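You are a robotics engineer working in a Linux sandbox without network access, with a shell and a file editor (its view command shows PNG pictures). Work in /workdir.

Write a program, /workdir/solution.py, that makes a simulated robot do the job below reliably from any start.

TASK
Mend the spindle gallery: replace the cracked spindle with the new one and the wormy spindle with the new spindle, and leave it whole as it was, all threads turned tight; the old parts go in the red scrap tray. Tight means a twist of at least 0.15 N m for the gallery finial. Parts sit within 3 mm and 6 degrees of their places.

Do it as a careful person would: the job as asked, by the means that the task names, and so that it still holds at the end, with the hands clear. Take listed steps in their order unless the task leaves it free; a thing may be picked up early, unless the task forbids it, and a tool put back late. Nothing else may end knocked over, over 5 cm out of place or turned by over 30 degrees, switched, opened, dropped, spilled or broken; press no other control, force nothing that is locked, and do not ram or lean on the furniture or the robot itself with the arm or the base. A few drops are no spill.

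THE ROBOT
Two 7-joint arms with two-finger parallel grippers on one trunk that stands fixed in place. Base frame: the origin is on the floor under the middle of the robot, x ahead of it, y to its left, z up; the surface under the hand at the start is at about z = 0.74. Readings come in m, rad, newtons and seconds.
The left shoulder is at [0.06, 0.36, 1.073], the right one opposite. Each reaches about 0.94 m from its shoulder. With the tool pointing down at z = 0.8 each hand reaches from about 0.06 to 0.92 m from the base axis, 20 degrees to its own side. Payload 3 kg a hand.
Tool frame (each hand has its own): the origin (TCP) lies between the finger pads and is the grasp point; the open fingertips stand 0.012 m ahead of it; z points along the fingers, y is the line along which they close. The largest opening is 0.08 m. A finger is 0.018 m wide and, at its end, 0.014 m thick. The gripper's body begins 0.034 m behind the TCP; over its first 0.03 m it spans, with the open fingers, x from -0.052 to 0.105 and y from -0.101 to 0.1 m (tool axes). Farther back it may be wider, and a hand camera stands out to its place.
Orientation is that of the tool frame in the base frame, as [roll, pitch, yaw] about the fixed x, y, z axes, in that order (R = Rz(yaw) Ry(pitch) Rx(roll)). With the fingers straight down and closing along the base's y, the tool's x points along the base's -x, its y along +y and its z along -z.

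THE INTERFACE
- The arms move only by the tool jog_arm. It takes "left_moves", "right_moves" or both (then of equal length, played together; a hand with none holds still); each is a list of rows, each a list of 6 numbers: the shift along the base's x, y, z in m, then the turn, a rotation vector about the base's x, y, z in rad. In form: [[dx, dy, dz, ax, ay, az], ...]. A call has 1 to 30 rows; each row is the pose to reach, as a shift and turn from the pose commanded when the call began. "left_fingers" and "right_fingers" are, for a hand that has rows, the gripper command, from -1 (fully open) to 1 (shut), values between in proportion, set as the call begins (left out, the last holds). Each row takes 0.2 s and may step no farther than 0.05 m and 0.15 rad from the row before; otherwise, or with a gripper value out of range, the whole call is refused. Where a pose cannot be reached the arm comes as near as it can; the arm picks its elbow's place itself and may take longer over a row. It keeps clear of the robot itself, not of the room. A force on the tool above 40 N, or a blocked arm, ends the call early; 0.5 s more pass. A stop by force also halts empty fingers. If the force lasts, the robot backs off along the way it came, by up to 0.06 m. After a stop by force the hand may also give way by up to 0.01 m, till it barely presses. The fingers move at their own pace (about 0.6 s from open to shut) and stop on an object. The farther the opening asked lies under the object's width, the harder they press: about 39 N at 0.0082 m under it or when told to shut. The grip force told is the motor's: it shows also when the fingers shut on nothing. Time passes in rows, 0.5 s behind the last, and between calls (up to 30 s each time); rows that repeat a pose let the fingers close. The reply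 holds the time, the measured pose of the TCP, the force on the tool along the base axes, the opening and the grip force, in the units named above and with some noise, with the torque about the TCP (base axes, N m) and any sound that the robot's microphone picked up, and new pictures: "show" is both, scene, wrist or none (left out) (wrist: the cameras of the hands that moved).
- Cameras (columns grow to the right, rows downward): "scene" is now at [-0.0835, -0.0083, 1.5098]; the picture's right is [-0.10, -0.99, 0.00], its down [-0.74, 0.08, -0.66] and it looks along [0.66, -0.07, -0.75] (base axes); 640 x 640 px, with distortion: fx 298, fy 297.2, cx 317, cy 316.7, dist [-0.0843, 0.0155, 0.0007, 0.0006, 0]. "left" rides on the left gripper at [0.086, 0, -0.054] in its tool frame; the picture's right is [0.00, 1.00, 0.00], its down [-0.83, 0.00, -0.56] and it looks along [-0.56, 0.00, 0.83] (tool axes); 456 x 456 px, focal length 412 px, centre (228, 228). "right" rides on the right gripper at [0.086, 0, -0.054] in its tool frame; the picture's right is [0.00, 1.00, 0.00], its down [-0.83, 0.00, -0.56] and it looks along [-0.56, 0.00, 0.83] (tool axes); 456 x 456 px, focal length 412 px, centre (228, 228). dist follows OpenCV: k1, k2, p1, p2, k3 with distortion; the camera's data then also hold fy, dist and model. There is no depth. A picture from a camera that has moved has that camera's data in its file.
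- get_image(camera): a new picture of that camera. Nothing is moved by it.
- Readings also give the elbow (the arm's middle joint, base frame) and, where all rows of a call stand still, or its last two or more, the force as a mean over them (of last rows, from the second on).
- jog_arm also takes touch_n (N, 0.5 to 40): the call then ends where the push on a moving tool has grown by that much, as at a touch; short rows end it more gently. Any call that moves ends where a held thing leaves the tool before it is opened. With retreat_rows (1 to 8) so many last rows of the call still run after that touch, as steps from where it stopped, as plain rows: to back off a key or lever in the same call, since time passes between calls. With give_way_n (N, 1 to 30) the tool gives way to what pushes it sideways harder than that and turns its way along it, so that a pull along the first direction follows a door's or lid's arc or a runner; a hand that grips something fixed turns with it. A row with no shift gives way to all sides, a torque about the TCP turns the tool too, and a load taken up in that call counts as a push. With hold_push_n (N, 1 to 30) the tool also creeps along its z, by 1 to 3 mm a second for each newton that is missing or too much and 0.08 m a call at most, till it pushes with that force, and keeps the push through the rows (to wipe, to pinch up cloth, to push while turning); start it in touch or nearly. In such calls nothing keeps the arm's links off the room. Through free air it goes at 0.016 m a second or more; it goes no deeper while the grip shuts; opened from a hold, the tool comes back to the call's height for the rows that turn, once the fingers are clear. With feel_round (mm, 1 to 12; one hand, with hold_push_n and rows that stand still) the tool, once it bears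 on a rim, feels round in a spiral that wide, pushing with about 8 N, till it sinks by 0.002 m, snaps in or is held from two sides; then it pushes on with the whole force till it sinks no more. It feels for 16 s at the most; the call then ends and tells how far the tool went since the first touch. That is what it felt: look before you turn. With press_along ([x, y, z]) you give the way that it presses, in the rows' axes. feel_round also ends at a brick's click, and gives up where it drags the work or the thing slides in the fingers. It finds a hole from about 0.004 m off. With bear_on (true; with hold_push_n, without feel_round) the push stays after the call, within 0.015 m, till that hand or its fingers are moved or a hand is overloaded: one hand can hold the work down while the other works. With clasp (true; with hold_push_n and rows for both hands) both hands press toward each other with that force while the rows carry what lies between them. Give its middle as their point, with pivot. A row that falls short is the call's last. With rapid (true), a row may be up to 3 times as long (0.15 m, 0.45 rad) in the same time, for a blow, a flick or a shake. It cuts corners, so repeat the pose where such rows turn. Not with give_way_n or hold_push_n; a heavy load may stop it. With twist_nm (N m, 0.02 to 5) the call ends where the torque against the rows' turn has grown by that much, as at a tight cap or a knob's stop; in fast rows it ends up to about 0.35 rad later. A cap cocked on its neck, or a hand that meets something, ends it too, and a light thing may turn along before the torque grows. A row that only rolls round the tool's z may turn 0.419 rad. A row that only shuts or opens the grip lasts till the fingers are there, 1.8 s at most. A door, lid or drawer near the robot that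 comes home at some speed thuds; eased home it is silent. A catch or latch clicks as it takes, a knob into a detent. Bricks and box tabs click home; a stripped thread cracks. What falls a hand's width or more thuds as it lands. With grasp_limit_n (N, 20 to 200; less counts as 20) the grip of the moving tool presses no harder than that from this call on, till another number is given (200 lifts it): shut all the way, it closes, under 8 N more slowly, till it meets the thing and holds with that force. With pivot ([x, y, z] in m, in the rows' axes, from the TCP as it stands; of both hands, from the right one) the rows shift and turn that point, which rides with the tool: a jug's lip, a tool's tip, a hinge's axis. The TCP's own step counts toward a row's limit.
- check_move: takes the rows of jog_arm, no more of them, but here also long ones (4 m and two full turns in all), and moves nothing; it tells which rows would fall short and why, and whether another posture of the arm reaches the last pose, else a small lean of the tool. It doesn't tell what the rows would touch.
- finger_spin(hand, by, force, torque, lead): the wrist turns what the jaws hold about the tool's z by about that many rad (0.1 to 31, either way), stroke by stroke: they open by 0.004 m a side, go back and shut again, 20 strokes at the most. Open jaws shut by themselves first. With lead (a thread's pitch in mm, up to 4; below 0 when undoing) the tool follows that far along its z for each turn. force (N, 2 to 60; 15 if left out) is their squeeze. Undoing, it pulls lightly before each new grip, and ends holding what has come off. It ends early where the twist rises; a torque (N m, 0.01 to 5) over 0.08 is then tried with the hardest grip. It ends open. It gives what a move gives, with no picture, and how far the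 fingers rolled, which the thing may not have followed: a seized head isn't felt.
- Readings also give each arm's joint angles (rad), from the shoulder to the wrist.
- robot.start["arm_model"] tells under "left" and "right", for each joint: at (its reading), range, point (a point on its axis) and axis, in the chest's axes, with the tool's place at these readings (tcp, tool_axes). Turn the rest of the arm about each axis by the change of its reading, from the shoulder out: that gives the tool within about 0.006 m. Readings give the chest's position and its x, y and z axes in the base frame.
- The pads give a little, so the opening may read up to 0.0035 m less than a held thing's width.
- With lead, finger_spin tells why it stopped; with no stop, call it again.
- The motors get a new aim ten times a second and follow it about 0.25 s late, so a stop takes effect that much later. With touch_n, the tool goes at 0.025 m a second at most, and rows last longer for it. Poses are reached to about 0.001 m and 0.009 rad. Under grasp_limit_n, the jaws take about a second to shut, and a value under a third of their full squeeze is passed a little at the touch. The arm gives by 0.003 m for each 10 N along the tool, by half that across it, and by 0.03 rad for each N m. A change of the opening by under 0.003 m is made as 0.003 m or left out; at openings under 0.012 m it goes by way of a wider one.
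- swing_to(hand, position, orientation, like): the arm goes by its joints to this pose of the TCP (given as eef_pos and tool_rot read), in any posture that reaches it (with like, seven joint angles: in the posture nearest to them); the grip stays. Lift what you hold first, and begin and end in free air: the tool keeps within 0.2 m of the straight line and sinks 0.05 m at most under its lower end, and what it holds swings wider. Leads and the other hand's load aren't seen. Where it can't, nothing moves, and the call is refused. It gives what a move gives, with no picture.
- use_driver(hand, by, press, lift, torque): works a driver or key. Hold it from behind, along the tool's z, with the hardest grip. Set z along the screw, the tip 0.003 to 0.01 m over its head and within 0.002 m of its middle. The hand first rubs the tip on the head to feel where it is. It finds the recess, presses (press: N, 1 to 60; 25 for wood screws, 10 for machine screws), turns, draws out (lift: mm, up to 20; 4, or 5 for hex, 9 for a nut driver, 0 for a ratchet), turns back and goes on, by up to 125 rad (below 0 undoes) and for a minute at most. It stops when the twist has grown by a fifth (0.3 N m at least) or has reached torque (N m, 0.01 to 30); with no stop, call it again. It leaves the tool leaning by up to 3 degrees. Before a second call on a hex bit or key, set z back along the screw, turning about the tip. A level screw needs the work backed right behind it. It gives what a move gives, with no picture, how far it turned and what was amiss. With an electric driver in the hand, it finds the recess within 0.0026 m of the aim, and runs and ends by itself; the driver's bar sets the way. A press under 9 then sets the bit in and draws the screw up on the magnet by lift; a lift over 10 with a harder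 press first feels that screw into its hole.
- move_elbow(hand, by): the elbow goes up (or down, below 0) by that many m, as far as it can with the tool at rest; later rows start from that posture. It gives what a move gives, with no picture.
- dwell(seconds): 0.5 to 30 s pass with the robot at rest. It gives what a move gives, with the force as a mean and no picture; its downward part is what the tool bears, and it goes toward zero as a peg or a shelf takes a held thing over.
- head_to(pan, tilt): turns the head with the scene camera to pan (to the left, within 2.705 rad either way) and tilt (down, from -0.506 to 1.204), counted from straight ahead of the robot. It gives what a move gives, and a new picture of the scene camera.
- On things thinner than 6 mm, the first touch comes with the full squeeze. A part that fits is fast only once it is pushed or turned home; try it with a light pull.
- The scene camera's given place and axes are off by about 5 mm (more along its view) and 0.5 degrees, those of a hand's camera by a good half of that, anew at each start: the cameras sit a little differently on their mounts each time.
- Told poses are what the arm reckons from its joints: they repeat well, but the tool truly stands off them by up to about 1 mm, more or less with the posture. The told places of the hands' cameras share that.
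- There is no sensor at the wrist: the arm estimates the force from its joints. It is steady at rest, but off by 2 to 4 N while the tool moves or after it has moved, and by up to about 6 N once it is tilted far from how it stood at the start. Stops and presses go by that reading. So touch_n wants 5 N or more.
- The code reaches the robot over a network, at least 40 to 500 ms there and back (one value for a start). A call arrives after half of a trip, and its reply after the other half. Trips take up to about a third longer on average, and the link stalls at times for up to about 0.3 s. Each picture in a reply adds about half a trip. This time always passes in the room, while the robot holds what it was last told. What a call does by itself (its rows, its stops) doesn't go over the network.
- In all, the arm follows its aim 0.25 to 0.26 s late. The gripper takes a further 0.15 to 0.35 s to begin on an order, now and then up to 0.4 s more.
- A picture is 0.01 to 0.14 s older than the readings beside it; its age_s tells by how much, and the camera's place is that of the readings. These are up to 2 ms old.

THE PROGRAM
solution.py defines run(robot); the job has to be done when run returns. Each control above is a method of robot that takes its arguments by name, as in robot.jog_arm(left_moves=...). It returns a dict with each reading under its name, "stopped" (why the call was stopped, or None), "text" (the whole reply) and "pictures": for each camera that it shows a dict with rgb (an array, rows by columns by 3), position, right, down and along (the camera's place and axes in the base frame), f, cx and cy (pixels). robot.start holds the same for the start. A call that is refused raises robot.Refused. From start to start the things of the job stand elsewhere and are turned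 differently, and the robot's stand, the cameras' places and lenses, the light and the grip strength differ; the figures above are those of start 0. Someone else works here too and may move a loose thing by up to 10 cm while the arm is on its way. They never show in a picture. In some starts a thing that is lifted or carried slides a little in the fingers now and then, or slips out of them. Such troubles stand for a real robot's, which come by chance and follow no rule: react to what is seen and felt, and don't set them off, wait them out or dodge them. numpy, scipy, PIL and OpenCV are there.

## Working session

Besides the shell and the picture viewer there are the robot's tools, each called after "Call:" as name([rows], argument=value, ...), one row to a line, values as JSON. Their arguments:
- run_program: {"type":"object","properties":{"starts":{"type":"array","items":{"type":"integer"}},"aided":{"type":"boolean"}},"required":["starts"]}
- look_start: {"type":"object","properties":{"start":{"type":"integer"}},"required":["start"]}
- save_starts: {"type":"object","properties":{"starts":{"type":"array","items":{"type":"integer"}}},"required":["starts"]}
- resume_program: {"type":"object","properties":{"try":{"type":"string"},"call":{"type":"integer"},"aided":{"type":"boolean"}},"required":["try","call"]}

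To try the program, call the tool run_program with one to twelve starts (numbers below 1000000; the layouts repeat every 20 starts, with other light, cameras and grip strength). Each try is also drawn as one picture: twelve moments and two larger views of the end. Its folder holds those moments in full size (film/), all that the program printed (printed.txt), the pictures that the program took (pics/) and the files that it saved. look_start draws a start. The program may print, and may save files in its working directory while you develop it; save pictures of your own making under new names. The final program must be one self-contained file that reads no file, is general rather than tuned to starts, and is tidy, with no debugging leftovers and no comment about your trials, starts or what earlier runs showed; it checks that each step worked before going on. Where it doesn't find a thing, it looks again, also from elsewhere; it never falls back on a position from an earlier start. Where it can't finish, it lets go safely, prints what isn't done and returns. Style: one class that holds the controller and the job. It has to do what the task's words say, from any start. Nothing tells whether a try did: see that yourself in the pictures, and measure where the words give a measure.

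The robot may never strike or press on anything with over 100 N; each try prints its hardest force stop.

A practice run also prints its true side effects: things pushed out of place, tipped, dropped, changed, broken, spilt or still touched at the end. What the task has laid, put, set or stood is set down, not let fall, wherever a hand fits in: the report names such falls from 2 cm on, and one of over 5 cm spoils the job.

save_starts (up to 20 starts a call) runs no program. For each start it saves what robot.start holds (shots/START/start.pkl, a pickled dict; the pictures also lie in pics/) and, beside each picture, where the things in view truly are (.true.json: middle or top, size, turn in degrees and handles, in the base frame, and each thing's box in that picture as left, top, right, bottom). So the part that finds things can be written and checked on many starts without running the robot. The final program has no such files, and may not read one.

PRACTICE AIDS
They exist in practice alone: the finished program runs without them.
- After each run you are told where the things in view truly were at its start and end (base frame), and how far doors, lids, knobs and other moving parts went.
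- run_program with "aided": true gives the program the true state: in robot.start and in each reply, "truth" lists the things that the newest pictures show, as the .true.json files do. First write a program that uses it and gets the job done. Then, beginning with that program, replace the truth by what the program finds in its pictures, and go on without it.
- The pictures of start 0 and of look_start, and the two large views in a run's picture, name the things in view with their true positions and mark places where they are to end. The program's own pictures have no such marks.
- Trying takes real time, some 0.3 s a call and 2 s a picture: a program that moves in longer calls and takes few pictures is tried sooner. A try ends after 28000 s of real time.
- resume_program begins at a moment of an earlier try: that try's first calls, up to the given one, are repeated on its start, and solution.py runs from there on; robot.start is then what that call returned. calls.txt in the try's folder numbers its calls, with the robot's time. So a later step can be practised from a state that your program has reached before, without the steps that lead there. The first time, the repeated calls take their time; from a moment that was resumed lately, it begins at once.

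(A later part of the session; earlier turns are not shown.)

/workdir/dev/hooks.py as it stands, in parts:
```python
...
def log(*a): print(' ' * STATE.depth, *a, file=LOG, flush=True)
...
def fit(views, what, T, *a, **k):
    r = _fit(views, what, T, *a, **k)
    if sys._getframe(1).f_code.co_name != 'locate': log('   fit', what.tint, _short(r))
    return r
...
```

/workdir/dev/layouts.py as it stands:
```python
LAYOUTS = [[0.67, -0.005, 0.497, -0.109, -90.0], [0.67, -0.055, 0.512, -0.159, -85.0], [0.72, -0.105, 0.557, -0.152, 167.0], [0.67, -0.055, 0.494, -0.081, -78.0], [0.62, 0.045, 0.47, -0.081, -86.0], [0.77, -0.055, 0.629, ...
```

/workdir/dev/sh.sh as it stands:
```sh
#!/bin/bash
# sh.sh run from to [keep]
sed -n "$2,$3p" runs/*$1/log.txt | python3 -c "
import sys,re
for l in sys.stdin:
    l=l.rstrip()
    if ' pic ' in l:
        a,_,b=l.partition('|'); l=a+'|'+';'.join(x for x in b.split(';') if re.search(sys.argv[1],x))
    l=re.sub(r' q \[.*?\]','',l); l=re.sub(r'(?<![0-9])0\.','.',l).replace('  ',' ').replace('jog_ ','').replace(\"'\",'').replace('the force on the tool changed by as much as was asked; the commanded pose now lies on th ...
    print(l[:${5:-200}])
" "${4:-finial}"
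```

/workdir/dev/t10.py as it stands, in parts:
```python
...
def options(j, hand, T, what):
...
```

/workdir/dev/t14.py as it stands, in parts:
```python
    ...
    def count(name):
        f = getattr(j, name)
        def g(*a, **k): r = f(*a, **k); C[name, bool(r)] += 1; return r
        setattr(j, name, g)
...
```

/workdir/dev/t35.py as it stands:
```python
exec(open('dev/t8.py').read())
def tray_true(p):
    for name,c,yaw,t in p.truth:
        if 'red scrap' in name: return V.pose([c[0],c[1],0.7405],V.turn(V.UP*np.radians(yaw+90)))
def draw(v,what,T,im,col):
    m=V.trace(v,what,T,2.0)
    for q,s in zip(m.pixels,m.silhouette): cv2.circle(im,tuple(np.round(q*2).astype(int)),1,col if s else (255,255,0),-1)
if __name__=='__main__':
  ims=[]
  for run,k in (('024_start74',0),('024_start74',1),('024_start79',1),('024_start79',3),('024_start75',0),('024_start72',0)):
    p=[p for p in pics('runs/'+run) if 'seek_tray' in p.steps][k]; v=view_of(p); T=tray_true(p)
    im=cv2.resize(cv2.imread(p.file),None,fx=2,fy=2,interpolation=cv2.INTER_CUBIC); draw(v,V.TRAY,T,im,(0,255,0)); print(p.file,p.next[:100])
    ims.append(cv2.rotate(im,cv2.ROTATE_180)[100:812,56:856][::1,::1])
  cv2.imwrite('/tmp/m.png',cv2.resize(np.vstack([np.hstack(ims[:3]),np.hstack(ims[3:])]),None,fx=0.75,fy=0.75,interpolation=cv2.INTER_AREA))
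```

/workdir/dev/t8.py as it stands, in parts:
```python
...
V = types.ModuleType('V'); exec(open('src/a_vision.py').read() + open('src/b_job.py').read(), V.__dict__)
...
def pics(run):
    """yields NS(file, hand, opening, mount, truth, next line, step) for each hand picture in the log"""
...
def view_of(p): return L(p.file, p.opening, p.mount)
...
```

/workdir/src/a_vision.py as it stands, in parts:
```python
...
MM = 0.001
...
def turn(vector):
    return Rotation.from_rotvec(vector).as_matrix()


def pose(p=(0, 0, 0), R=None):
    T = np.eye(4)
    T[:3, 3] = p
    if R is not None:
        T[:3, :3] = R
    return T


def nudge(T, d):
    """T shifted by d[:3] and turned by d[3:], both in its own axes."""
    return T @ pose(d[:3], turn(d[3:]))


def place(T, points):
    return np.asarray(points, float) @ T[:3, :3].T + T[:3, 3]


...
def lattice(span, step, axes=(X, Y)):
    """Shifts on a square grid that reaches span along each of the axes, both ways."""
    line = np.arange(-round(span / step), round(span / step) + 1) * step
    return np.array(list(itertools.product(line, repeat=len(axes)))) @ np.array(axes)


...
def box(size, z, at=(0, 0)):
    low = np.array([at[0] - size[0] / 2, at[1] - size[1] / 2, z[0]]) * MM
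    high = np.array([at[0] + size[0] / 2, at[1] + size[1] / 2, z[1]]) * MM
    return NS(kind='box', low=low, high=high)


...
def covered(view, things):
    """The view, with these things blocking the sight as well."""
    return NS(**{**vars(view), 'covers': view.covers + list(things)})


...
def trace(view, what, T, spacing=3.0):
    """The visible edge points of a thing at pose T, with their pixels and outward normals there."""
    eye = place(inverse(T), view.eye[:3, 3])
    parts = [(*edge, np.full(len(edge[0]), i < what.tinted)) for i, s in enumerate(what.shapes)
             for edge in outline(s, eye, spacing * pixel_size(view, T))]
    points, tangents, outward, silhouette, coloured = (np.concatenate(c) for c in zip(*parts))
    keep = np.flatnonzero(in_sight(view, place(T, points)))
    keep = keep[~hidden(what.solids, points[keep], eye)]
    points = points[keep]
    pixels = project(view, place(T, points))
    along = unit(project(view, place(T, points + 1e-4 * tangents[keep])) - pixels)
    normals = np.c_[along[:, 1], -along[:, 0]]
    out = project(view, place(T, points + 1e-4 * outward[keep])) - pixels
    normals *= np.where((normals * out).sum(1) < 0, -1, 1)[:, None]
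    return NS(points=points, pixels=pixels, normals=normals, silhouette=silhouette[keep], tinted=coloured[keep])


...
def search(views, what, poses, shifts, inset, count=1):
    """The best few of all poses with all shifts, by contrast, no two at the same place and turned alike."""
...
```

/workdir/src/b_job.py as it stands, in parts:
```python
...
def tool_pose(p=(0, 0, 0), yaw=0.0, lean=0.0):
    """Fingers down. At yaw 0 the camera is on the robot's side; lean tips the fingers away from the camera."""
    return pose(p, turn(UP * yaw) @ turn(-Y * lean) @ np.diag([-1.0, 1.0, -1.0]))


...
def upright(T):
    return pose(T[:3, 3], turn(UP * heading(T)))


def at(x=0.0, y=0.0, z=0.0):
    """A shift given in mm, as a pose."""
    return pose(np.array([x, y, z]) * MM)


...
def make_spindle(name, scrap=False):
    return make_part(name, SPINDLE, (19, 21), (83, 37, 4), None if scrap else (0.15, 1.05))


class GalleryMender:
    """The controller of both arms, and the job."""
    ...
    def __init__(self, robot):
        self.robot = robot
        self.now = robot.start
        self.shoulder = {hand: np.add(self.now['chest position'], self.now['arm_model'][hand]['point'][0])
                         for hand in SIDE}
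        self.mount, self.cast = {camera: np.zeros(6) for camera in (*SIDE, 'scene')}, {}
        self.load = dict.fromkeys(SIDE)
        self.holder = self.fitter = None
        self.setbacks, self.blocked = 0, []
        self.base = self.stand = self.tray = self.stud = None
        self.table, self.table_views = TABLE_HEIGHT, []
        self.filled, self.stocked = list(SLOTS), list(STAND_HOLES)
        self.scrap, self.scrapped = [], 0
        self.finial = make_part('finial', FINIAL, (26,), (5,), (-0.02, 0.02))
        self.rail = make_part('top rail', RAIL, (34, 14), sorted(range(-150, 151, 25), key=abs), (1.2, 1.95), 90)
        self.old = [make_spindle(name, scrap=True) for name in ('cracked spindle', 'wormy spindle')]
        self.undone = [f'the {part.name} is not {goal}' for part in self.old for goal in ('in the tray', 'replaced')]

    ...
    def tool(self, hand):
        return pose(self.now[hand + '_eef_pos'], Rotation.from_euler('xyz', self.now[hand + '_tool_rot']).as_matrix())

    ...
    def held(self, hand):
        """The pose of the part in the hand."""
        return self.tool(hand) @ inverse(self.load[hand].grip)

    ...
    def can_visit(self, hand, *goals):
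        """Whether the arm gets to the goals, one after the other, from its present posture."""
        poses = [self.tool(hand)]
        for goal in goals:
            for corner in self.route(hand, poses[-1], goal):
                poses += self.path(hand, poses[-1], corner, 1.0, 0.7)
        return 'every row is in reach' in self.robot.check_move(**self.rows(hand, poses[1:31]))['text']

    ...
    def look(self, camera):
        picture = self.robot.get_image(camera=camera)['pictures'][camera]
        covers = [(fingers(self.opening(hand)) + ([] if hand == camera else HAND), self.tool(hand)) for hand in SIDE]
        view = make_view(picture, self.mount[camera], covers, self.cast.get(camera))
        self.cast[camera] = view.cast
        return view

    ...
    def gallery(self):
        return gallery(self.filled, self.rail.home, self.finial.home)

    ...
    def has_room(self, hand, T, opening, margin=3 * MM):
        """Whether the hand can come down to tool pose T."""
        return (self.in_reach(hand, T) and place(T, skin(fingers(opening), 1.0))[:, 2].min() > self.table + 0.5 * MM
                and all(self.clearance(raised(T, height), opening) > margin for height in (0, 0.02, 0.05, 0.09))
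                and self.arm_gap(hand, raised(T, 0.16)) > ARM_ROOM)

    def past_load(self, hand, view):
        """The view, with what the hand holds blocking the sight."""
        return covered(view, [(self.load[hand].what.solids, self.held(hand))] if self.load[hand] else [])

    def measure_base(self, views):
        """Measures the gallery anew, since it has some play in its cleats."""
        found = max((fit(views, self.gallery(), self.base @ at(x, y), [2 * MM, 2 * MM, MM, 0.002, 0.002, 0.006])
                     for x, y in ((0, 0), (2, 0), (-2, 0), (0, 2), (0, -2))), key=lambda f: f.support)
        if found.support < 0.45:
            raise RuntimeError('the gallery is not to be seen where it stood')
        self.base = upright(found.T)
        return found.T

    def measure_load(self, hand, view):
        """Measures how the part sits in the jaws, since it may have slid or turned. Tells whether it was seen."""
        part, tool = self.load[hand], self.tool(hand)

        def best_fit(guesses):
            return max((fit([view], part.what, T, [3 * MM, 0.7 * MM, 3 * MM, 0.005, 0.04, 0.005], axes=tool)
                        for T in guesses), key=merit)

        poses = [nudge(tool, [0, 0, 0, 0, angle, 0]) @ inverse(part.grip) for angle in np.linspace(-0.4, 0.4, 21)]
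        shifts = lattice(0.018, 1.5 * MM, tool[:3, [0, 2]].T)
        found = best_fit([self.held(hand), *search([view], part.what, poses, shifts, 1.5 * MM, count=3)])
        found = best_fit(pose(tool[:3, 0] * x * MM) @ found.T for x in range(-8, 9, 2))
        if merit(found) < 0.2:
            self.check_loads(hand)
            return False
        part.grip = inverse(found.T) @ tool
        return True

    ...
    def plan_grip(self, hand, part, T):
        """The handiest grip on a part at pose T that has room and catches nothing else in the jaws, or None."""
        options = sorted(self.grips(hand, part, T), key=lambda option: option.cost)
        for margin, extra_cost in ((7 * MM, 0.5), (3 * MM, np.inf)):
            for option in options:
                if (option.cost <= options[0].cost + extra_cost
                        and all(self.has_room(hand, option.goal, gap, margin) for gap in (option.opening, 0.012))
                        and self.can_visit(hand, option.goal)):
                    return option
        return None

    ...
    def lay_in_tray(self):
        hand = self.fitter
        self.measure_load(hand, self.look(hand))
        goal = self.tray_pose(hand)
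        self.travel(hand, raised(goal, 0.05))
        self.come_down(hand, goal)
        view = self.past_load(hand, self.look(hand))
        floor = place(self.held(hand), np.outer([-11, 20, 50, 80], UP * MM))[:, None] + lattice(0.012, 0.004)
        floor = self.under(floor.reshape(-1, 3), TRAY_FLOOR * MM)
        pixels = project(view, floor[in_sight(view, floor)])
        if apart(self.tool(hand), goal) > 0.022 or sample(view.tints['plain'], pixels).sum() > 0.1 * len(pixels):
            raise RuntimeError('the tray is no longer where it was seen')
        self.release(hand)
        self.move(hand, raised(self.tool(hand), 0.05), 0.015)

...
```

```bash
cd /workdir && n=$(grep -n "> lower_rail" runs/037_start112/log.txt | sed -n 2p | cut -d: -f1); dev/sh.sh 037_start112 $n $((n+200)) 'rail' 200 | grep -v "fit teal" | tail -75; grep "XX" -A3 -B22 runs/037_start116/log.txt | grep -v "fit wood" | sed 's/; /\n      /g' | grep -v "^      \(sp\|top\|finial\|base\|cracked\)" | cut -c1-220 | tail -60
```

```text
 > track_finial
 > seek_tray right
  > seek right scrap tray red <[ .505 -.2666 .7401] h15.9 t.0> [-1.5708 -1.309 -1.0472 -.7854 -.5236 -.2618 .   .2618 .5236 .7854 1.0472 1.309 ]
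   #347 774.7s r n22 -> [.485, -.2277, 1.0046] [3.059, -.078, -2.288] F [1.3, 1.2, -1.0] Tz -.03 o .0498 .1
   #348 776.8s r n7 -> [.4266, -.267, 1.0284] [-3.14, -.149, 3.14] F [.8, .2, -1.3] Tz -.03 o .0498 .1
   #349 pic right | top rail [.67, -.105, .869] y-90 t0
  < locate <[ .5023 -.2661 .7401] h15.9 t.0> s.81 c.98
  < seek <[ .5023 -.2661 .7401] h15.9 t.0>
 < scrap [<[ .5123 -.2351 .7541] h73.2 t90.0>, <[ .484 -.2344 .7541] h-128.2 t90.0>]
 > start_finial
  > hold right finial
  > pick_up right finial
   > unfold right
   > park right
     #350 779.1s r n5 -> [.4198, -.4103, 1.1001] [3.14, .0, -3.135] F [-.3, -.5, -1.3] Tz -.03 o .0498 .1
     #351 780.8s swin r n0 {position: [.42, -.41, 1.1], orientation: [3.141592653589793, .0, 3.141592653589793], like: [.6, -.75, -.6, 2.55, -.45, 1.27, .3]} -> [.4202, -.4101, 1.1002] [-3.142, .0, 3.
    #352 784.5s r n11 -> [.6674, -.1065, .9463] [-3.138, .002, -3.138] F [-.6, -.6, -1.0] Tz -.05 o .0498 .0
   > plan_grip right finial <[ .5283 -.1051 .7401] h.0 t.0>
   < plan <[ .5283 -.1051 .7541] h-105.0 t180.0> cost .18 lean -.00 open .037 [.  .  .014]
    #354 786.8s r n1 {right_fingers: .07499999999999984} -> [.6673, -.1048, .9455] [-3.138, .002, -3.138] F [-.6, -.5, -.8] Tz -.15 o .0367 .0
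    #355 789.6s r n11 -> [.5289, -.1053, .9229] [-3.139, -.002, -1.827] F [2.5, .1, -1.4] Tz .08 o .0367 .1
    #356 791.0s r n3 -> [.5278, -.1051, .8036] [3.136, .003, -1.838] F [-1.1, 1.7, -.6] Tz -.02 o .0367 .0
    #357 pic right | top rail [.67, -.105, .869] y-90 t0
    fit gold <[ .527 -.1053 .7405] h-.0 t.2> s.82 c.75
   > come_down right <[ .527 -.1053 .7541] h-105.0 t180.0>
    #358 793.7s r n5 {touch_n: 7} -> [.5269, -.1051, .7617] [3.138, -.005, -1.831] F [-.9, .7, .6] Tz -.04 o .0367 .0
    #359 795.4s r n4 {touch_n: 6} -> [.527, -.1053, .7544] [-3.136, -.004, -1.831] F [-.9, .6, .9] Tz -.1 o .0367 .1
   < come_down False
    #360 796.3s r n1 -> [.5273, -.1058, .7545] [-3.138, .005, -1.831] F [-.7, -.1, .5] Tz -.11 o .0367 .1
    #361 797.3s r n1 -> [.5267, -.1052, .7536] [3.134, .003, -1.831] F [-1.2, .4, 1.7] Tz -.03 o .0367 .1
    #362 798.2s r n1 -> [.5279, -.1054, .754] [-3.138, .0, -1.84] F [-.5, .5, 1.4] Tz .12 o .0367 .1
    #363 799.2s r n1 -> [.5268, -.1054, .754] [3.138, -.002, -1.829] F [-.3, .0, .8] Tz .12 o .0367 .0
   > grasp right finial <[-.0001 .0002 .0139] h-179.8 t179.8>
    #364 800.5s r n1 {right_fingers: 1.0, grasp_limit_n: 200} -> [.5267, -.1054, .754] [3.138, -.002, -1.829] F [-.5, -.2, .7] Tz .1 o .0245 41.5
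    #365 802.6s r n7 {touch_n: 20} -> [.5268, -.1055, .7839] [3.137, -.002, -1.831] F [-.3, -.3, -1.9] Tz .22 o .0245 40.5
   #366 804.0s r n3 -> [.5264, -.1059, .8444] [3.137, -.004, -1.829] F [-.7, .3, -1.2] Tz -.11 o .0245 41.2
   #367 806.9s r n11 -> [.6676, -.1046, .9207] [3.141, -.002, -3.133] F [-1.9, -.6, -3.5] Tz -.11 o .0245 40.7
   #368 807.8s r n1 -> [.6682, -.1041, .9043] [3.14, .0, -3.14] F [.3, -1.7, -.7] Tz -.09 o .0245 41.1
   #369 808.8s r n1 -> [.6683, -.1052, .9035] [3.141, .0, -3.14] F [.3, -1.9, -.4] Tz -.15 o .0245 41.0
   #370 809.7s r n1 -> [.6682, -.1052, .9032] [3.141, .0, -3.14] F [.3, -1.8, -.4] Tz -.16 o .0245 41.0
   #371 812.2s r n10 {touch_n: 5} -> [.6687, -.1052, .8958] [-3.14, -.002, -3.14] F [1.4, -.9, .8] Tz -.13 o .0245 40.3 !! stopped in row 9 (right hand): touch rows line, as far along as the tool got
   #372 pic right | top rail [.67, -.106, .869] y-90 t0
   fit gold <[ .6692 -.1052 .8819] h-.1 t.3> s.35 c.86
   fit gold <[ .6689 -.1052 .8819] h-.1 t.3> s.76 c.87
  #373 876.5s fing r n0 {by: 31, force: 15, torque: .3, lead: 1.0} -> [.6694, -.1056, .8919] [3.131, .012, 1.386] F [-.6, -.6, -1.1] Tz -.06 o .0388 .0 !! fingers rolled: 17.453 strokes: 7
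 > centre_on_finial
   #374 pic right | top rail [.67, -.106, .869] y-90 t0
   fit gold <[ .6684 -.1051 .8765] h.1 t.0> s.41 c.43
   fit gold <[ .6684 -.105  .8781] h.1 t.0> s.50 c.62
   fit gold <[ .6683 -.1051 .8802] h.1 t.1> s.78 c.69
   fit gold <[ .6683 -.1051 .8803] h.1 t.1> s.77 c.69
   #375 877.8s r n1 -> [.6678, -.1047, .8929] [-3.141, .0, 1.386] F [.2, 1.2, -.9] Tz .02 o .0388 .1
   #376 878.7s r n1 -> [.6679, -.1047, .8929] [-3.14, .0, 1.386] F [.3, 1.2, -.9] Tz .03 o .0388 .1
   #377 879.6s r n1 -> [.6686, -.1048, .8919] [-3.14, .0, 1.386] F [.4, 1.1, -.8] Tz -.16 o .0388 .0
   #378 880.5s r n1 -> [.6682, -.1052, .893] [-3.14, .0, 1.386] F [.7, 1.0, -1.2] Tz -.07 o .0388 .0
 < centre_on_finial .0043
  #379 944.0s fing r n0 {by: 31, force: 15, torque: .3, lead: 1.0} -> [.6691, -.1059, .8901] [3.131, .011, 1.379] F [.7, -.1, -.6] Tz -.07 o .0388 .1 !! fingers rolled: 15.708 strokes: 6
 > centre_on_finial
   #380 pic right | top rail [.67, -.106, .869] y-90 t0
   fit gold <[ .6682 -.1051 .8777] h.1 t.0> s.66 c.64
   fit gold <[ .6683 -.1051 .8777] h.1 t.1> s.68 c.64
   fit gold <[ .6679 -.105  .8797] h.1 t.1> s.40 c.50
   fit gold <[ .6679 -.1049 .8818] h.1 t.1> s.39 c.40
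   #381 945.3s r n1 -> [.668, -.1046, .8902] [-3.14, -.005, 1.378] F [.4, .0, -1.1] Tz -.21 o .0388 .0
   #382 946.2s r n1 -> [.6682, -.1061, .8901] [-3.14, -.005, 1.378] F [.0, .2, -1.3] Tz -.23 o .0388 .0
   #383 947.1s r n1 -> [.6686, -.1046, .8906] [-3.14, -.005, 1.378] F [-.4, .2, -1.1] Tz -.21 o .0388 .0
   #384 948.0s r n1 -> [.6685, -.1047, .8905] [-3.14, -.005, 1.378] F [-.4, .1, -1.1] Tz -.21 o .0388 .1
   #385 948.9s r n1 -> [.6675, -.1046, .8899] [-3.14, -.005, 1.378] F [-.3, .7, -.9] Tz -.12 o .0388 .1
 < centre_on_finial .0018
  #386 994.0s fing r n0 {by: 31, force: 15, torque: .3, lead: 1.0} -> [.6688, -.1052, .8897] [3.142, -.002, -2.948] F [.3, .0, -1.6] Tz -.12 o .0393 .1 !! fingers rolled: 4.992 strokes: 5 stopped: the
 > centre_on_finial
   #387 pic right | top rail [.671, -.106, .869] y-90 t0
   fit gold <[ .6683 -.1052 .8771] h.1 t.1> s.79 c.78
   fit gold <[ .6682 -.1052 .8772] h.1 t.1> s.78 c.79
   fit gold <[ .6682 -.1051 .8799] h.1 t.1> s.38 c.57
    < load <[0.6724 0.047  0.8001] h0.1 t2.4> tcp in part [-0.0004 -0.0005  0.0842] lean 0.355
    > measure_base [1]
        fit teal <[ 0.6703 -0.055   0.7517] h0.0 t0.0> s0.87 c0.64
        fit teal <[ 0.6704 -0.055   0.7517] h0.0 t0.0> s0.87 c0.64
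        fit teal <[ 0.6703 -0.055   0.7517] h-0.0 t0.0> s0.88 c0.64
        fit teal <[ 0.6703 -0.055   0.7517] h-0.0 t0.0> s0.86 c0.64
        fit teal <[ 0.6703 -0.055   0.7517] h0.0 t0.0> s0.86 c0.64
    < measure_base <[ 0.6703 -0.055   0.7517] h-0.0 t0.0>
      #200 519.9s jog_ l n1  -> [0.6692, 0.0471, 0.876] [-3.136, 0.361, -3.14] F [1.8, -1.0, 0.0] Tz 0.3 o 0.018 0.8 q [0.5, 0.6, -0.1, 1.9, -0.4, 0.4, 0.8]
    XX insert_spindle the new spindle slipped out of the left hand
    #201 520.5s jog_ l n4 {'touch_n': 20} -> [0.6695, 0.0473, 0.8771] [-3.136, 0.361, -3.14] F [0.1, -1.6, 0.1] Tz 0.26 o 0.0 21.3 q [0.5, 0.6, -0.1, 1.9, -0.3, 0.4, 0.8] !! stopped in row 1 (left hand): the held thing l
      the commanded pose is now the measured one
    #202 522.2s dwel r n0 {'seconds': 1.0} -> [0.6697, -0.6049, 0.7885] [3.138, -0.005, -1.571] F [1.3, -0.8, -1.5] Tz 0.04 o 0.0338 26.8 q [-0.2, 0.7, -0.1, 1.8, 0.2, 0.7, -2.0]
    #203 524.1s jog_ l n3 {'touch_n': 20} -> [0.6694, 0.0472, 0.906] [-3.136, 0.359, -3.138] F [1.6, 0.5, -2.1] Tz -0.02 o 0.0 21.8 q [0.5, 0.5, -0.1, 1.9, -0.3, 0.4, 0.8]
--
    < load <[ 0.5709 -0.0913  0.7997] h0.3 t1.1> tcp in part [-0.0021  0.0004  0.0823] lean 0.717
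    > tray_pose left
    < tray_pose <[ 0.5281 -0.1658  0.7806] h-119.4 t148.5>
      #313 745.0s jog_ l n14  -> [0.5283, -0.166, 0.8314] [3.14, -0.551, -2.088] F [-0.6, 0.6, 0.6] Tz 0.11 o 0.018 26.8 q [0.4, 0.8, 0.4, 1.7, 0.4, 0.7, 1.5]
    > come_down left <[ 0.5281 -0.1658  0.7806] h-119.4 t148.5>
       #314 747.4s jog_ l n5 {'touch_n': 7} -> [0.5276, -0.1659, 0.7878] [3.142, -0.55, -2.091] F [-1.6, -0.4, -1.0] Tz 0.17 o 0.018 27.1 q [0.4, 0.9, 0.4, 1.6, 0.4, 0.6, 1.4]
       #315 748.9s jog_ l n4 {'touch_n': 6} -> [0.528, -0.1657, 0.7813] [3.136, -0.548, -2.082] F [-2.1, -0.7, 1.5] Tz 0.05 o 0.018 27.0 q [0.4, 0.9, 0.4, 1.6, 0.4, 0.6, 1.4]
    < come_down False
      #316 pic left | sp [0.515, 0.135, 0.808] y-90 t0
      wormy sp [0.51, -0.197, 0.768] y-32 t70
      red scrap tray [0.51, -0.176, 0.757] y-90 t0
    XX lay_in_tray the tray is no longer where it was seen
    #317 751.2s jog_ l n4 {'touch_n': 20} -> [0.5281, -0.1657, 0.811] [3.136, -0.545, -2.08] F [-1.0, 0.8, 0.2] Tz 0.11 o 0.018 27.0 q [0.4, 0.9, 0.4, 1.6, 0.4, 0.6, 1.4]
  > scrap_spindle wormy spindle -52
   > seek_tray left
--
    < load <[ 0.3738 -0.1761  0.9733] h0.1 t47.2> tcp in part [-0.0007  0.0008  0.0814] lean 0.672
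    > tray_pose left
    < tray_pose <[ 0.5271 -0.1468  0.7825] h-119.8 t148.5>
      #322 759.2s jog_ l n10  -> [0.5258, -0.1475, 0.8325] [3.142, -0.552, -2.094] F [-1.9, 0.1, 0.5] Tz 0.29 o 0.018 26.9 q [0.4, 0.8, 0.4, 1.7, 0.4, 0.6, 1.4]
    > come_down left <[ 0.5271 -0.1468  0.7825] h-119.8 t148.5>
       #323 761.6s jog_ l n5 {'touch_n': 7} -> [0.5282, -0.1473, 0.7903] [-3.14, -0.548, -2.096] F [-2.5, 0.4, 0.4] Tz 0.19 o 0.018 27.1 q [0.4, 0.9, 0.4, 1.7, 0.4, 0.6, 1.4]
       #324 763.2s jog_ l n4 {'touch_n': 6} -> [0.5267, -0.1459, 0.7826] [-3.142, -0.55, -2.086] F [-1.7, 0.2, 0.7] Tz 0.15 o 0.018 27.5 q [0.4, 0.9, 0.5, 1.7, 0.4, 0.6, 1.4]
    < come_down False
      #325 pic left | sp [0.515, 0.135, 0.808] y-90 t0
      wormy sp [0.508, -0.179, 0.774] y-31 t76
      red scrap tray [0.51, -0.176, 0.757] y-90 t0
    XX lay_in_tray the tray is no longer where it was seen
    #326 765.4s jog_ l n4 {'touch_n': 20} -> [0.5271, -0.1462, 0.8126] [3.142, -0.548, -2.086] F [-1.9, 0.8, 2.1] Tz 0.19 o 0.018 26.8 q [0.3, 0.8, 0.5, 1.7, 0.4, 0.6, 1.4]
  > scrap_spindle wormy spindle -52
   > seek_tray left
```

```bash
cd /workdir && cat > dev/t48.py <<'E'
exec(open('dev/t35.py').read().split("if __name__")[0])
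P={p.call:p for p in pics('runs/037_start116')}
ims=[]
for c in (316,325,334):
    p=P.get(c) or P[min(k for k in P if k>=c)]; v=view_of(p); print(p.call,p.steps[-2:],v.cast)
    im=cv2.imread(p.file); ims.append(np.vstack([im,np.dstack([v.tints['plain'],v.tints['wood'],v.tints['red']])*255]))
cv2.imwrite('/tmp/m.png',np.hstack(ims))
E
python3 dev/t48.py
```

```text
316 ['lay_in_tray', 'come_down'] [-0.01889253  0.06382275]
325 ['lay_in_tray', 'come_down'] [-0.01889253  0.06382275]
334 ['lay_in_tray', 'come_down'] [-0.01889253  0.06382275][ WARN:0@0.479] global loadsave.cpp:1063 imwrite_ Unsupported depth image for selected encoder is fallbacked to CV_8U.
```

View /tmp/m.png

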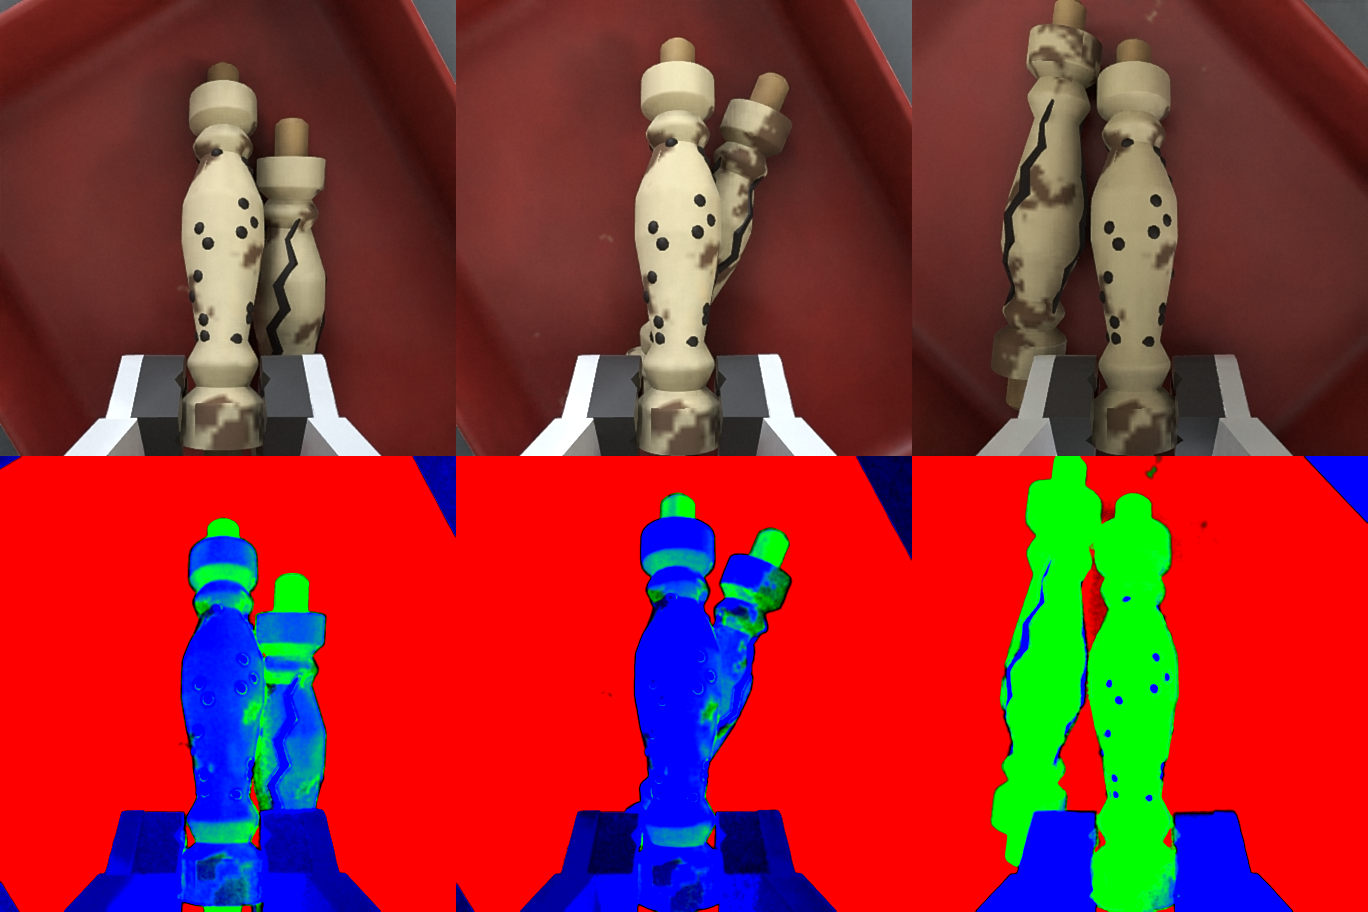

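```bash
cd /workdir && n=$(grep -n "> calibrate right" runs/037_start115/log.txt | cut -d: -f1); dev/sh.sh 037_start115 $n $((n+28)) 'base' 200; cat > dev/t49.py <<'E'
exec(open('dev/t35.py').read().split("if __name__")[0])
import json
run='runs/037_start115'
ps=[p for p in pics(run) if 'calibrate' in p.steps and p.hand=='right']
views=[view_of(p) for p in ps]
m=np.array([0.0004,-0.0002,0.0025,-0.0063,0.0068,-0.0075]); B=V.pose([0.7183,-0.0528,0.7515],V.turn(V.UP*0.002))
for k in range(3):
    f=V.fit(views,V.gallery(),B,[3*MM,3*MM,.05*MM,.002,.002,.01],8,mount=m); m,B=f.mount,V.upright(f.T); print(f.support,(m*1e3).round(1),B[:3,3].round(4))
ims=[]
for v,p in zip(views,ps):
    v.eye=V.nudge(v.told,m); g=V.fit([v],V.gallery(),B,[2*MM,2*MM,MM,.002,.002,.006]); print(p.call,round(g.support,2),((g.T[:3,3]-B[:3,3])*1e3).round(1),json.load(open(p.file[:-3]+'json')).get('age_s'))
    im=cv2.resize(cv2.imread(p.file),None,fx=2,fy=2,interpolation=cv2.INTER_CUBIC); draw(v,V.gallery(),B,im,(0,0,255)); ims.append(im)
cv2.imwrite('/tmp/m.png',cv2.resize(np.vstack([np.hstack(ims[:3]),np.hstack(ims[3:])]),None,fx=0.7,fy=0.7,interpolation=cv2.INTER_AREA))
E
python3 dev/t49.py
```

```text
 > calibrate right [5]
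   #39 69.5s r n10 -> [.5149, -.0546, 1.0897] [-3.136, .201, -3.141] F [-1.1, -1.8, -.6] Tz -.12 o .08 .1
   #40 pic right | base [.72, -.055, .817] y-90 t0
  < locate <[ .7145 -.0562 .7521] h-.3 t.0> s.82 c.57
   #41 72.0s r n5 -> [.6019, -.0563, .9469] [3.14, .492, 3.138] F [-2.7, .4, -.6] Tz -.25 o .08 .0
   #42 pic right | base [.72, -.055, .817] y-90 t0
   #43 74.9s r n10 -> [.7142, -.056, .9504] [3.141, .003, 1.991] F [-1.4, -1.0, .2] Tz -.15 o .08 .2
   #44 pic right | base [.72, -.055, .817] y-90 t0
   #45 78.6s r n13 -> [.7156, -.0566, .9507] [3.141, .003, -2.714] F [-1.3, -1.0, .3] Tz -.34 o .08 .0
   #46 pic right | base [.72, -.055, .817] y-90 t0
   #47 82.2s r n13 -> [.7142, -.0564, .9516] [-3.14, .002, -1.141] F [-.6, -.2, -.7] Tz -.24 o .08 .0
   #48 pic right | base [.72, -.055, .817] y-90 t0
   #49 85.7s r n13 -> [.7142, -.0555, .9505] [3.136, -.004, .421] F [-2.2, .2, -.8] Tz -.22 o .08 .1
   #50 pic right | base [.72, -.055, .817] y-90 t0
   fit teal <[ .7183 -.053  .7495] h-.0 t.1> s.47 c.60
  > feel_height right
   #51 89.5s r n1 {right_fingers: .7} -> [.7142, -.0557, .951] [3.136, -.006, .417] F [-2.1, .2, -.3] Tz -.24 o .012 .0
   #52 94.6s r n22 -> [.7183, -.1127, .944] [-3.136, .004, -2.285] F [.0, .2, -.1] Tz -.28 o .012 .0
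   #53 96.7s r n7 -> [.7173, -.1293, .9421] [-3.141, -.004, -3.142] F [-.2, 1.5, -.5] Tz -.02 o .012 .1
   #54 97.7s r n2 -> [.719, -.1306, .8978] [3.142, .007, -3.138] F [-.5, -.1, .1] Tz -.1 o .012 .0
   #55 101.3s r n22 {touch_n: 6} -> [.7186, -.1295, .8875] [-3.142, -.002, 3.136] F [-.3, -.9, .8] Tz -.02 o .012 .0 !! stopped in row 14 (right hand): touch rows line, as far along as the tool got
   #56 102.3s r n2 -> [.7187, -.1294, .9275] [-3.142, -.002, 3.136] F [-1.0, -.7, -1.0] Tz -.21 o .012 .1
   #57 104.0s r n1 {right_fingers: -1.0} -> [.7187, -.1294, .9275] [-3.142, -.002, 3.136] F [-1.3, -.4, -.4] Tz -.21 o .0796 .2
  < feel_height .7515
   fit teal <[ .7183 -.0528 .7515] h.1 t.1> s.70 c.58
   fit teal <[ .7183 -.0528 .7515] h.1 t.1> s.70 c.57
 < mount [ .0004 -.0002 .0025 -.0063 .0068 -.0075] <[ .7183 -.0528 .7515] h.1 t.0>
 > seek_tray right
  > seek right scrap tray red <[ .5695 -.2372 .74 ] h-.3 t.0> [-1.5708 -1.309 -1.0472 -.7854 -.5236 -.2618 .   .2618 .5236 .7854 1.0472 1.309 ]
0.702389318341532 [ 0.4 -0.2  2.5 -6.3  6.8 -7.6] [ 0.7183 -0.0528  0.7515]
0.7030920590302179 [ 0.4 -0.2  2.5 -6.3  6.8 -7.7] [ 0.7183 -0.0528  0.7515]
0.7034434293745608 [ 0.4 -0.2  2.6 -6.3  6.8 -7.7] [ 0.7183 -0.0528  0.7515]
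40 0.88 [ 0.4 -0.3 -0.4] 0.113
42 0.92 [ 0.4 -0.2 -1.1] 0.117
44 0.9 [-0.  -0.3 -0.2] 0.118
46 0.81 [0.2 0.2 0. ] 0.095
48 0.79 [-0.  -0.2  0.3] 0.11
50 0.85 [ 0.5 -1.   0.9] 0.114
```

```bash
cd /workdir && diff dev/b_job_v24.py src/b_job.py | head -120; diff dev/a_vision_v24.py src/a_vision.py | head
```

```text
8a9
> ARM_ROOM = 0.14
155,156c156,157
<     def crowds(self, hand, T):
<         """Whether the hand at tool pose T comes close to the other arm."""
---
>     def arm_gap(self, hand, T):
>         """How far the hand at tool pose T is from the middle line of the other arm."""
161c162
<         return np.linalg.norm(place(T, HAND_SKIN[::10])[:, None] - arm, axis=2).min() < 0.14
---
>         return np.linalg.norm(place(T, HAND_SKIN[::10])[:, None] - arm, axis=2).min()
297,301c298
<         """A view from tool pose T or near it, clear of the other arm. An arm that winds itself up starts afresh."""
<         for _ in range(20):
<             if not any(self.crowds(hand, way) for way in self.path(hand, self.tool(hand), T, 0.08, 0.5)):
<                 break
<             T = pose(Y * SIDE[hand] * 0.02) @ T
---
>         """A view from tool pose T, or as near to it as the arm reaches. An arm that winds itself up starts afresh."""
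310a308,318
>     def look_at_table(self, hand, spot, distance, yaw, lean):
>         """A view of a spot on the table. Where the other arm is in the way, it is taken more from the side."""
>         tool = self.tool(hand)
>         for k in range(20):
>             aside = pose(spot + Y * SIDE[hand] * 0.03 * max(k - 8, 0), turn(-X * SIDE[hand] * 0.05 * min(k, 8)))
>             T = aside @ viewpoint(0.03 * UP, distance, yaw, lean)
>             room = [self.arm_gap(hand, way) for way in (tool, *self.path(hand, tool, T, 0.08, 0.5))]
>             if room[-1] > ARM_ROOM and min(room) > min(ARM_ROOM, room[0] - 0.02):
>                 break
>         return self.look_from(hand, T)
> 
335c343
<                 and not self.crowds(hand, raised(T, 0.16)))
---
>                 and self.arm_gap(hand, raised(T, 0.16)) > ARM_ROOM)
388c396
<         A find counts only in a view from right above it, which shows the whole thing.
---
>         A find counts only in a view that is aimed right at it, and so shows the whole thing.
392c400
<                 view = self.past_load(hand, self.look_from(hand, viewpoint(spot + 0.03 * UP, 0.36, lean=-0.15)))
---
>                 view = self.past_load(hand, self.look_at_table(hand, spot, 0.36, 0.0, -0.15))
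408c416
<         runs = itertools.islice(rods(taken, 0.11, 0.012), int(len(taken) * 2 ** 2 / SPINDLE_AREA + 0.3))
---
>         runs = itertools.islice(rods(taken, 0.11, 0.012), round(len(taken) * 2 ** 2 / SPINDLE_AREA))
418,420c426,427
<         self.table_views = [
<             covered(self.look_from(hand, viewpoint(spot + 0.03 * UP, 0.4, yaw * SIDE[hand], lean)), self.obstacles())
<             for yaw, lean in ((-1.5, 0.0), (0.0, -0.45), (0.0, 0.1), (1.3, 0.0))]
---
>         self.table_views = [covered(self.look_at_table(hand, spot, 0.4, yaw * SIDE[hand], lean), self.obstacles())
>                             for yaw, lean in ((-1.5, 0.0), (0.0, -0.45), (0.0, 0.1), (1.3, 0.0))]
947c954,957
<         """Takes the rail off and holds it low beside the gallery. If it slips out there, it may lie till needed."""
---
>         """Takes the rail off and holds it low beside the gallery, with the elbow up and out of the other arm's way.
> 
>         If the rail slips out there, it may lie till it is needed.
>         """
965a976,977
>         for _ in range(2):
>             self.call('move_elbow', hand=hand, by=0.1)
1044c1056
<                     clear = self.clearance(raised(T, 0.004), 0.032)
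---
>                     clear, way_up = self.clearance(raised(T, 0.004), 0.032), self.arm_gap(hand, raised(T, 0.14))
1047c1059
<                                         - 0.004 * rolled, T))
---
>                                         + 0.6 * min(way_up, ARM_ROOM) - 0.004 * rolled, T))
```

```bash
cd /workdir && grep -h -A1 "> plan_grip right top rail" runs/0[23]*_start*/log.txt | grep -o "lean [0-9.]*" | sort | uniq -c; grep -A1 "> plan_grip right top rail" runs/0[23]*_start*/log.txt | grep "lean 1.[78]" | cut -c1-170
python3 - <<'E'
def edit(p, pairs):
    s=open(p).read()
    for a,b in pairs:
        assert s.count(a)==1,(s.count(a),a); s=s.replace(a,b)
    open(p,'w').write(s)
edit('src/a_vision.py',[('''    points, tangents, outward, silhouette, coloured = (np.concatenate(c) for c in zip(*parts))
''','''    nothing = (*np.empty((3, 0, 3)), *np.empty((2, 0), bool))
    points, tangents, outward, silhouette, coloured = (np.concatenate(c) for c in zip(nothing, *parts))
''')])
edit('src/b_job.py',[
('''                if (option.cost <= options[0].cost + extra_cost
                        and all(self.has_room(hand, option.goal, gap, margin) for gap in (option.opening, 0.012))
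                        and self.can_visit(hand, option.goal)):
''','''                openings = (option.opening, part.widths[0])
                if (option.cost <= options[0].cost + extra_cost
                        and all(self.has_room(hand, option.goal, opening, margin) for opening in openings)
                        and self.can_visit(hand, option.goal)):
'''),
('''        found = max((fit(views, self.gallery(), self.base @ at(x, y), [2 * MM, 2 * MM, MM, 0.002, 0.002, 0.006])
                     for x, y in ((0, 0), (2, 0), (-2, 0), (0, 2), (0, -2))), key=lambda f: f.support)
        if found.support < 0.45:
            raise RuntimeError('the gallery is not to be seen where it stood')
        self.base = upright(found.T)
        return found.T
''','''        for span in (2 * MM, 6 * MM):
            found = max((fit(views, self.gallery(), pose(shift) @ self.base, [2 * MM, 2 * MM, MM, 0.002, 0.002, 0.006])
                         for shift in lattice(span, 2 * MM)), key=lambda f: f.support)
            if found.support > 0.45:
                self.base = upright(found.T)
                return found.T
        raise RuntimeError('the gallery is not to be seen where it stood')
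'''),
('''        shifts = lattice(0.018, 1.5 * MM, tool[:3, [0, 2]].T)
''','''        shifts = lattice(0.018, 1.5 * MM, tool[:3, [0, 2]].T)
        shifts = np.vstack([shifts + across for across in lattice(1.5 * MM, 1.5 * MM, [tool[:3, 1]])])
'''),
('''        view = self.past_load(hand, self.look(hand))
        floor = place(self.held(hand)''','''        view = covered(self.past_load(hand, self.look(hand)), [([box((32, 32), (-20, 108))], T) for T in self.scrap])
        floor = place(self.held(hand)'''),
])
E
awk 'length>120' src/*.py; cat dev/t34.py | head -40
```

```text
      1 lean 1.41
      2 lean 1.48
      2 lean 1.53
     33 lean 1.57
      1 lean 1.87
runs/037_start110/log.txt-    < plan <[0.6198 0.0208 0.8697] h-89.8 t162.8> cost 0.38 lean 1.87 open 0.045 [0.    0.025 0.   ]
"""margins of all checks, from the logs"""
import re, glob, sys, numpy as np, collections
np.set_printoptions(precision=2,suppress=True,linewidth=200)
first=int(sys.argv[1]); G=collections.defaultdict(list)
for r in sorted(glob.glob('runs/0*_start*')):
    if int(r[5:8])<first: continue
    steps=[]; group=None; truth=''
    for i,l in enumerate(open(r+'/log.txt')):
        m=re.match(r'( *)> (\w+)(.*)',l)
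        if m: steps=[s for s in steps if s[0]<len(m[1])]+[(len(m[1]),m[2],m[3].split())]
        if ' pic ' in l: truth=l
        m=re.match(r'( *)(fit (\w+)|< locate) <\[(.*?)\] h(\S+) t\S+> s(\S+) c(\S+)',l)
        if not m: group=None; continue
        ind=len(m[1])-(3 if m[3] else 0); st=[s for s in steps if s[0]<ind][-1]
        if st[1]=='find': continue
        key=st[1]+' '+(m[3] or 'locate')
        if st[1] in('measure_load',): key=st[1]+' '+m[3]
        if st[1]=='seek':
            p=np.array(m[4].split(),float); key='seek '+st[2][1]
            if st[2][1]=='scrap':
                t=re.search(r'red scrap tray (\[.*?\]) y(-?\d+)',truth)
                key+=' ?' if not t else ' true' if np.linalg.norm(np.array(eval(t[1]))[:2]-p[:2])<0.008 and abs((float(m[5])-int(t[2]))%180-90)<8 else ' FALSE'
        v=(float(m[6]),float(m[7]),r[5:]+':%d'%(i+1))
        if group and group[0]==key and st[1]!='rate_spindles': group[1].append(v)
        else: group=(key,[v]); G[key].append(group[1])
for k,gs in sorted(G.items()):
    if k.startswith('lift_finial'):
        A=np.array([[g[0][0],g[1][0]] for g in gs]); o=np.argsort(A[:,0]-A[:,1]); print(k,len(A),[(*A[j],gs[j][0][2]) for j in o[:8]]); continue
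    B=[max(g,key=lambda v:v[0]*(v[1] if 'finial' in k or 'load' in k else 1)) for g in gs]; A=np.array([b[:2] for b in B])
    q=[100,99,90,50] if 'FALSE' in k else [0,1,10,50]
    print(f'{k:30s} n{len(A):5d} s',np.percentile(A[:,0],q),'c',np.percentile(A[:,1],q),[B[j] for j in np.argsort(A[:,0]*A[:,1]*(-1 if 'FALSE' in k else 1))[:2]],B[A[:,0].argmin()])
```

```bash
cd /workdir && sed -i 's/key=abs), (1.2, 1.95), 90)/key=abs), (1.2, 1.65), 90)/' src/b_job.py && grep -n "1.65" src/b_job.py && cat > dev/t50.py <<'E'
"""measure_load again on the recorded pictures, from the grip that was believed before"""
exec(open('dev/t8.py').read())
import pickle
START = pickle.load(open('shots/0/start.pkl', 'rb'))
for r in sorted(glob.glob(sys.argv[1]))[int(sys.argv[2])::2]:
    lines=open(r+'/log.txt').read().split('\n'); idx={int(m[1]):i for i,l in enumerate(lines) if (m:=re.search(r'#(\d+) pic',l))}
    out=[]
    for p in pics(r):
        if 'measure_load' not in p.next: continue
        i=idx[p.call]; res=next((l for l in lines[i:i+25] if '< load' in l),None)
        before=[l for l in lines[:i] if re.search(r'> grasp %s'%p.hand,l)][-1]
        j=V.GalleryMender(V.NS(start=START)); v=view_of(p); j.tool=lambda h:v.tool; j.check_loads=lambda h:None
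        rail='rail' in before; part=j.rail if rail else V.make_spindle('s')
        if rail: j.rail.shaft=V.pose(R=np.array([-V.UP,-V.X,V.Y]).T); grip=j.rail.shaft@V.tool_pose(lean=np.pi/2)@V.at(z=-3)
        if res:
            m=re.search(r'< load <\[(.*?)\].*tcp in part \[(.*?)\] lean (\S+)',res); old=np.array(m[1].split(),float); t=np.array(m[2].split(),float); lean=float(m[3])
            if rail: grip[1,3]=t[1]
            else: grip=V.tool_pose([0,0,t[2]+0.002],0,lean+0.05)
        if rail and '110' in r: grip=j.rail.shaft@V.tool_pose([0,0,0.025],0,1.865); grip[1,3]=0.026; old=np.array([.576,-.005,.916])
        part.grip=grip; j.load[p.hand]=part; t0=time.time()
        ok=j.measure_load(p.hand,v); new=j.held(p.hand)[:3,3]
        out.append('%s%s%.1f'%('R' if rail else 's','' if ok else '!',np.linalg.norm(new-old)*1e3))
    print(r[5:],' '.join(out),'%.1fs'%(time.time()-t0),flush=True)
E
(python3 dev/t50.py 'runs/03[47]_start*' 0 > /tmp/a.txt 2>&1 &  python3 dev/t50.py 'runs/03[47]_start*' 1 > /tmp/b.txt 2>&1; wait); cat /tmp/a.txt /tmp/b.txt | sort
```

```text
114:        self.rail = make_part('top rail', RAIL, (34, 14), sorted(range(-150, 151, 25), key=abs), (1.2, 1.65), 90)
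034_start100 s0.2 s0.0 s0.1 s0.1 s0.1 s0.1 R0.1 R0.1 0.4s
034_start101 s0.3 s0.2 s0.1 s0.1 s0.0 s13.7 s0.1 s0.1 R0.1 R0.1 R0.1 R0.1 0.4s
034_start102 s0.5 s0.1 s0.0 s0.5 s0.4 s0.1 R0.1 R0.5 0.4s
034_start105 s0.1 s0.1 s0.1 s0.1 s0.1 s0.0 R0.4 R0.1 0.4s
034_start92 s0.2 s0.1 s0.2 s6.4 s0.1 s0.1 R0.0 R0.0 0.4s
034_start93 s27.5 s0.0 s0.1 s0.0 s0.1 s0.0 R5.0 R0.1 0.4s
034_start94 s0.6 s0.0 s0.2 s0.1 s0.1 s0.1 R4.4 R0.4 0.4s
034_start95 s0.1 s0.1 s0.1 s0.3 s0.1 s0.1 R0.1 R0.0 0.4s
034_start96 s1.6 s0.1 s0.1 s0.1 s0.1 s0.1 R0.1 R0.0 0.4s
034_start97 s0.1 s0.1 s0.0 s0.9 s0.1 s0.1 R0.4 R0.1 0.4s
034_start98 s0.1 s0.1 s0.1 s0.1 s0.1 s0.1 R4.7 R2.9 0.4s
034_start99 s!4.2 s0.0 s0.1 s0.1 s0.1 s0.0 R3.3 R0.1 0.4s
037_start108 s0.2 s0.2 s0.1 s0.7 s0.4 s0.1 R3.2 R0.1 0.4s
037_start109 s!6.5 s0.1 s0.1 s0.1 s0.1 s0.1 R0.0 R0.0 0.4s
037_start110 s0.4 s0.0 s0.1 s0.1 s0.1 s0.1 R2.3 R1.1 R3.8 R1.1 R1.2 R1.3 R4.1 R0.8 0.3s
037_start111 s0.6 s0.1 s0.4 s0.1 s0.1 s0.0 R0.5 R0.1 0.4s
037_start112 s0.1 s0.0 s0.1 s0.0 s0.1 s0.1 R1.8 R7.6 R0.0 0.4s
037_start114 s0.1 s0.1 s0.1 s0.1 s0.1 s0.2 R7.2 R1.7 0.4s
037_start115 s0.1 s0.1 s0.1 s0.0 s0.1 s0.0 R0.1 R0.1 R0.4 R0.1 0.3s
037_start116 s!5.9 s0.2 s0.1 s0.1 s0.2 s0.6 s0.2 s0.1 s0.1 R6.1 R0.1 0.3s
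037_start118 s0.0 s0.0 s0.1 s0.1 s0.1 s0.1 R0.1 R0.0 0.3s
037_start125 s0.1 s0.0 s0.1 s0.1 s0.1 s0.1 R0.1 R0.0 0.3s
```

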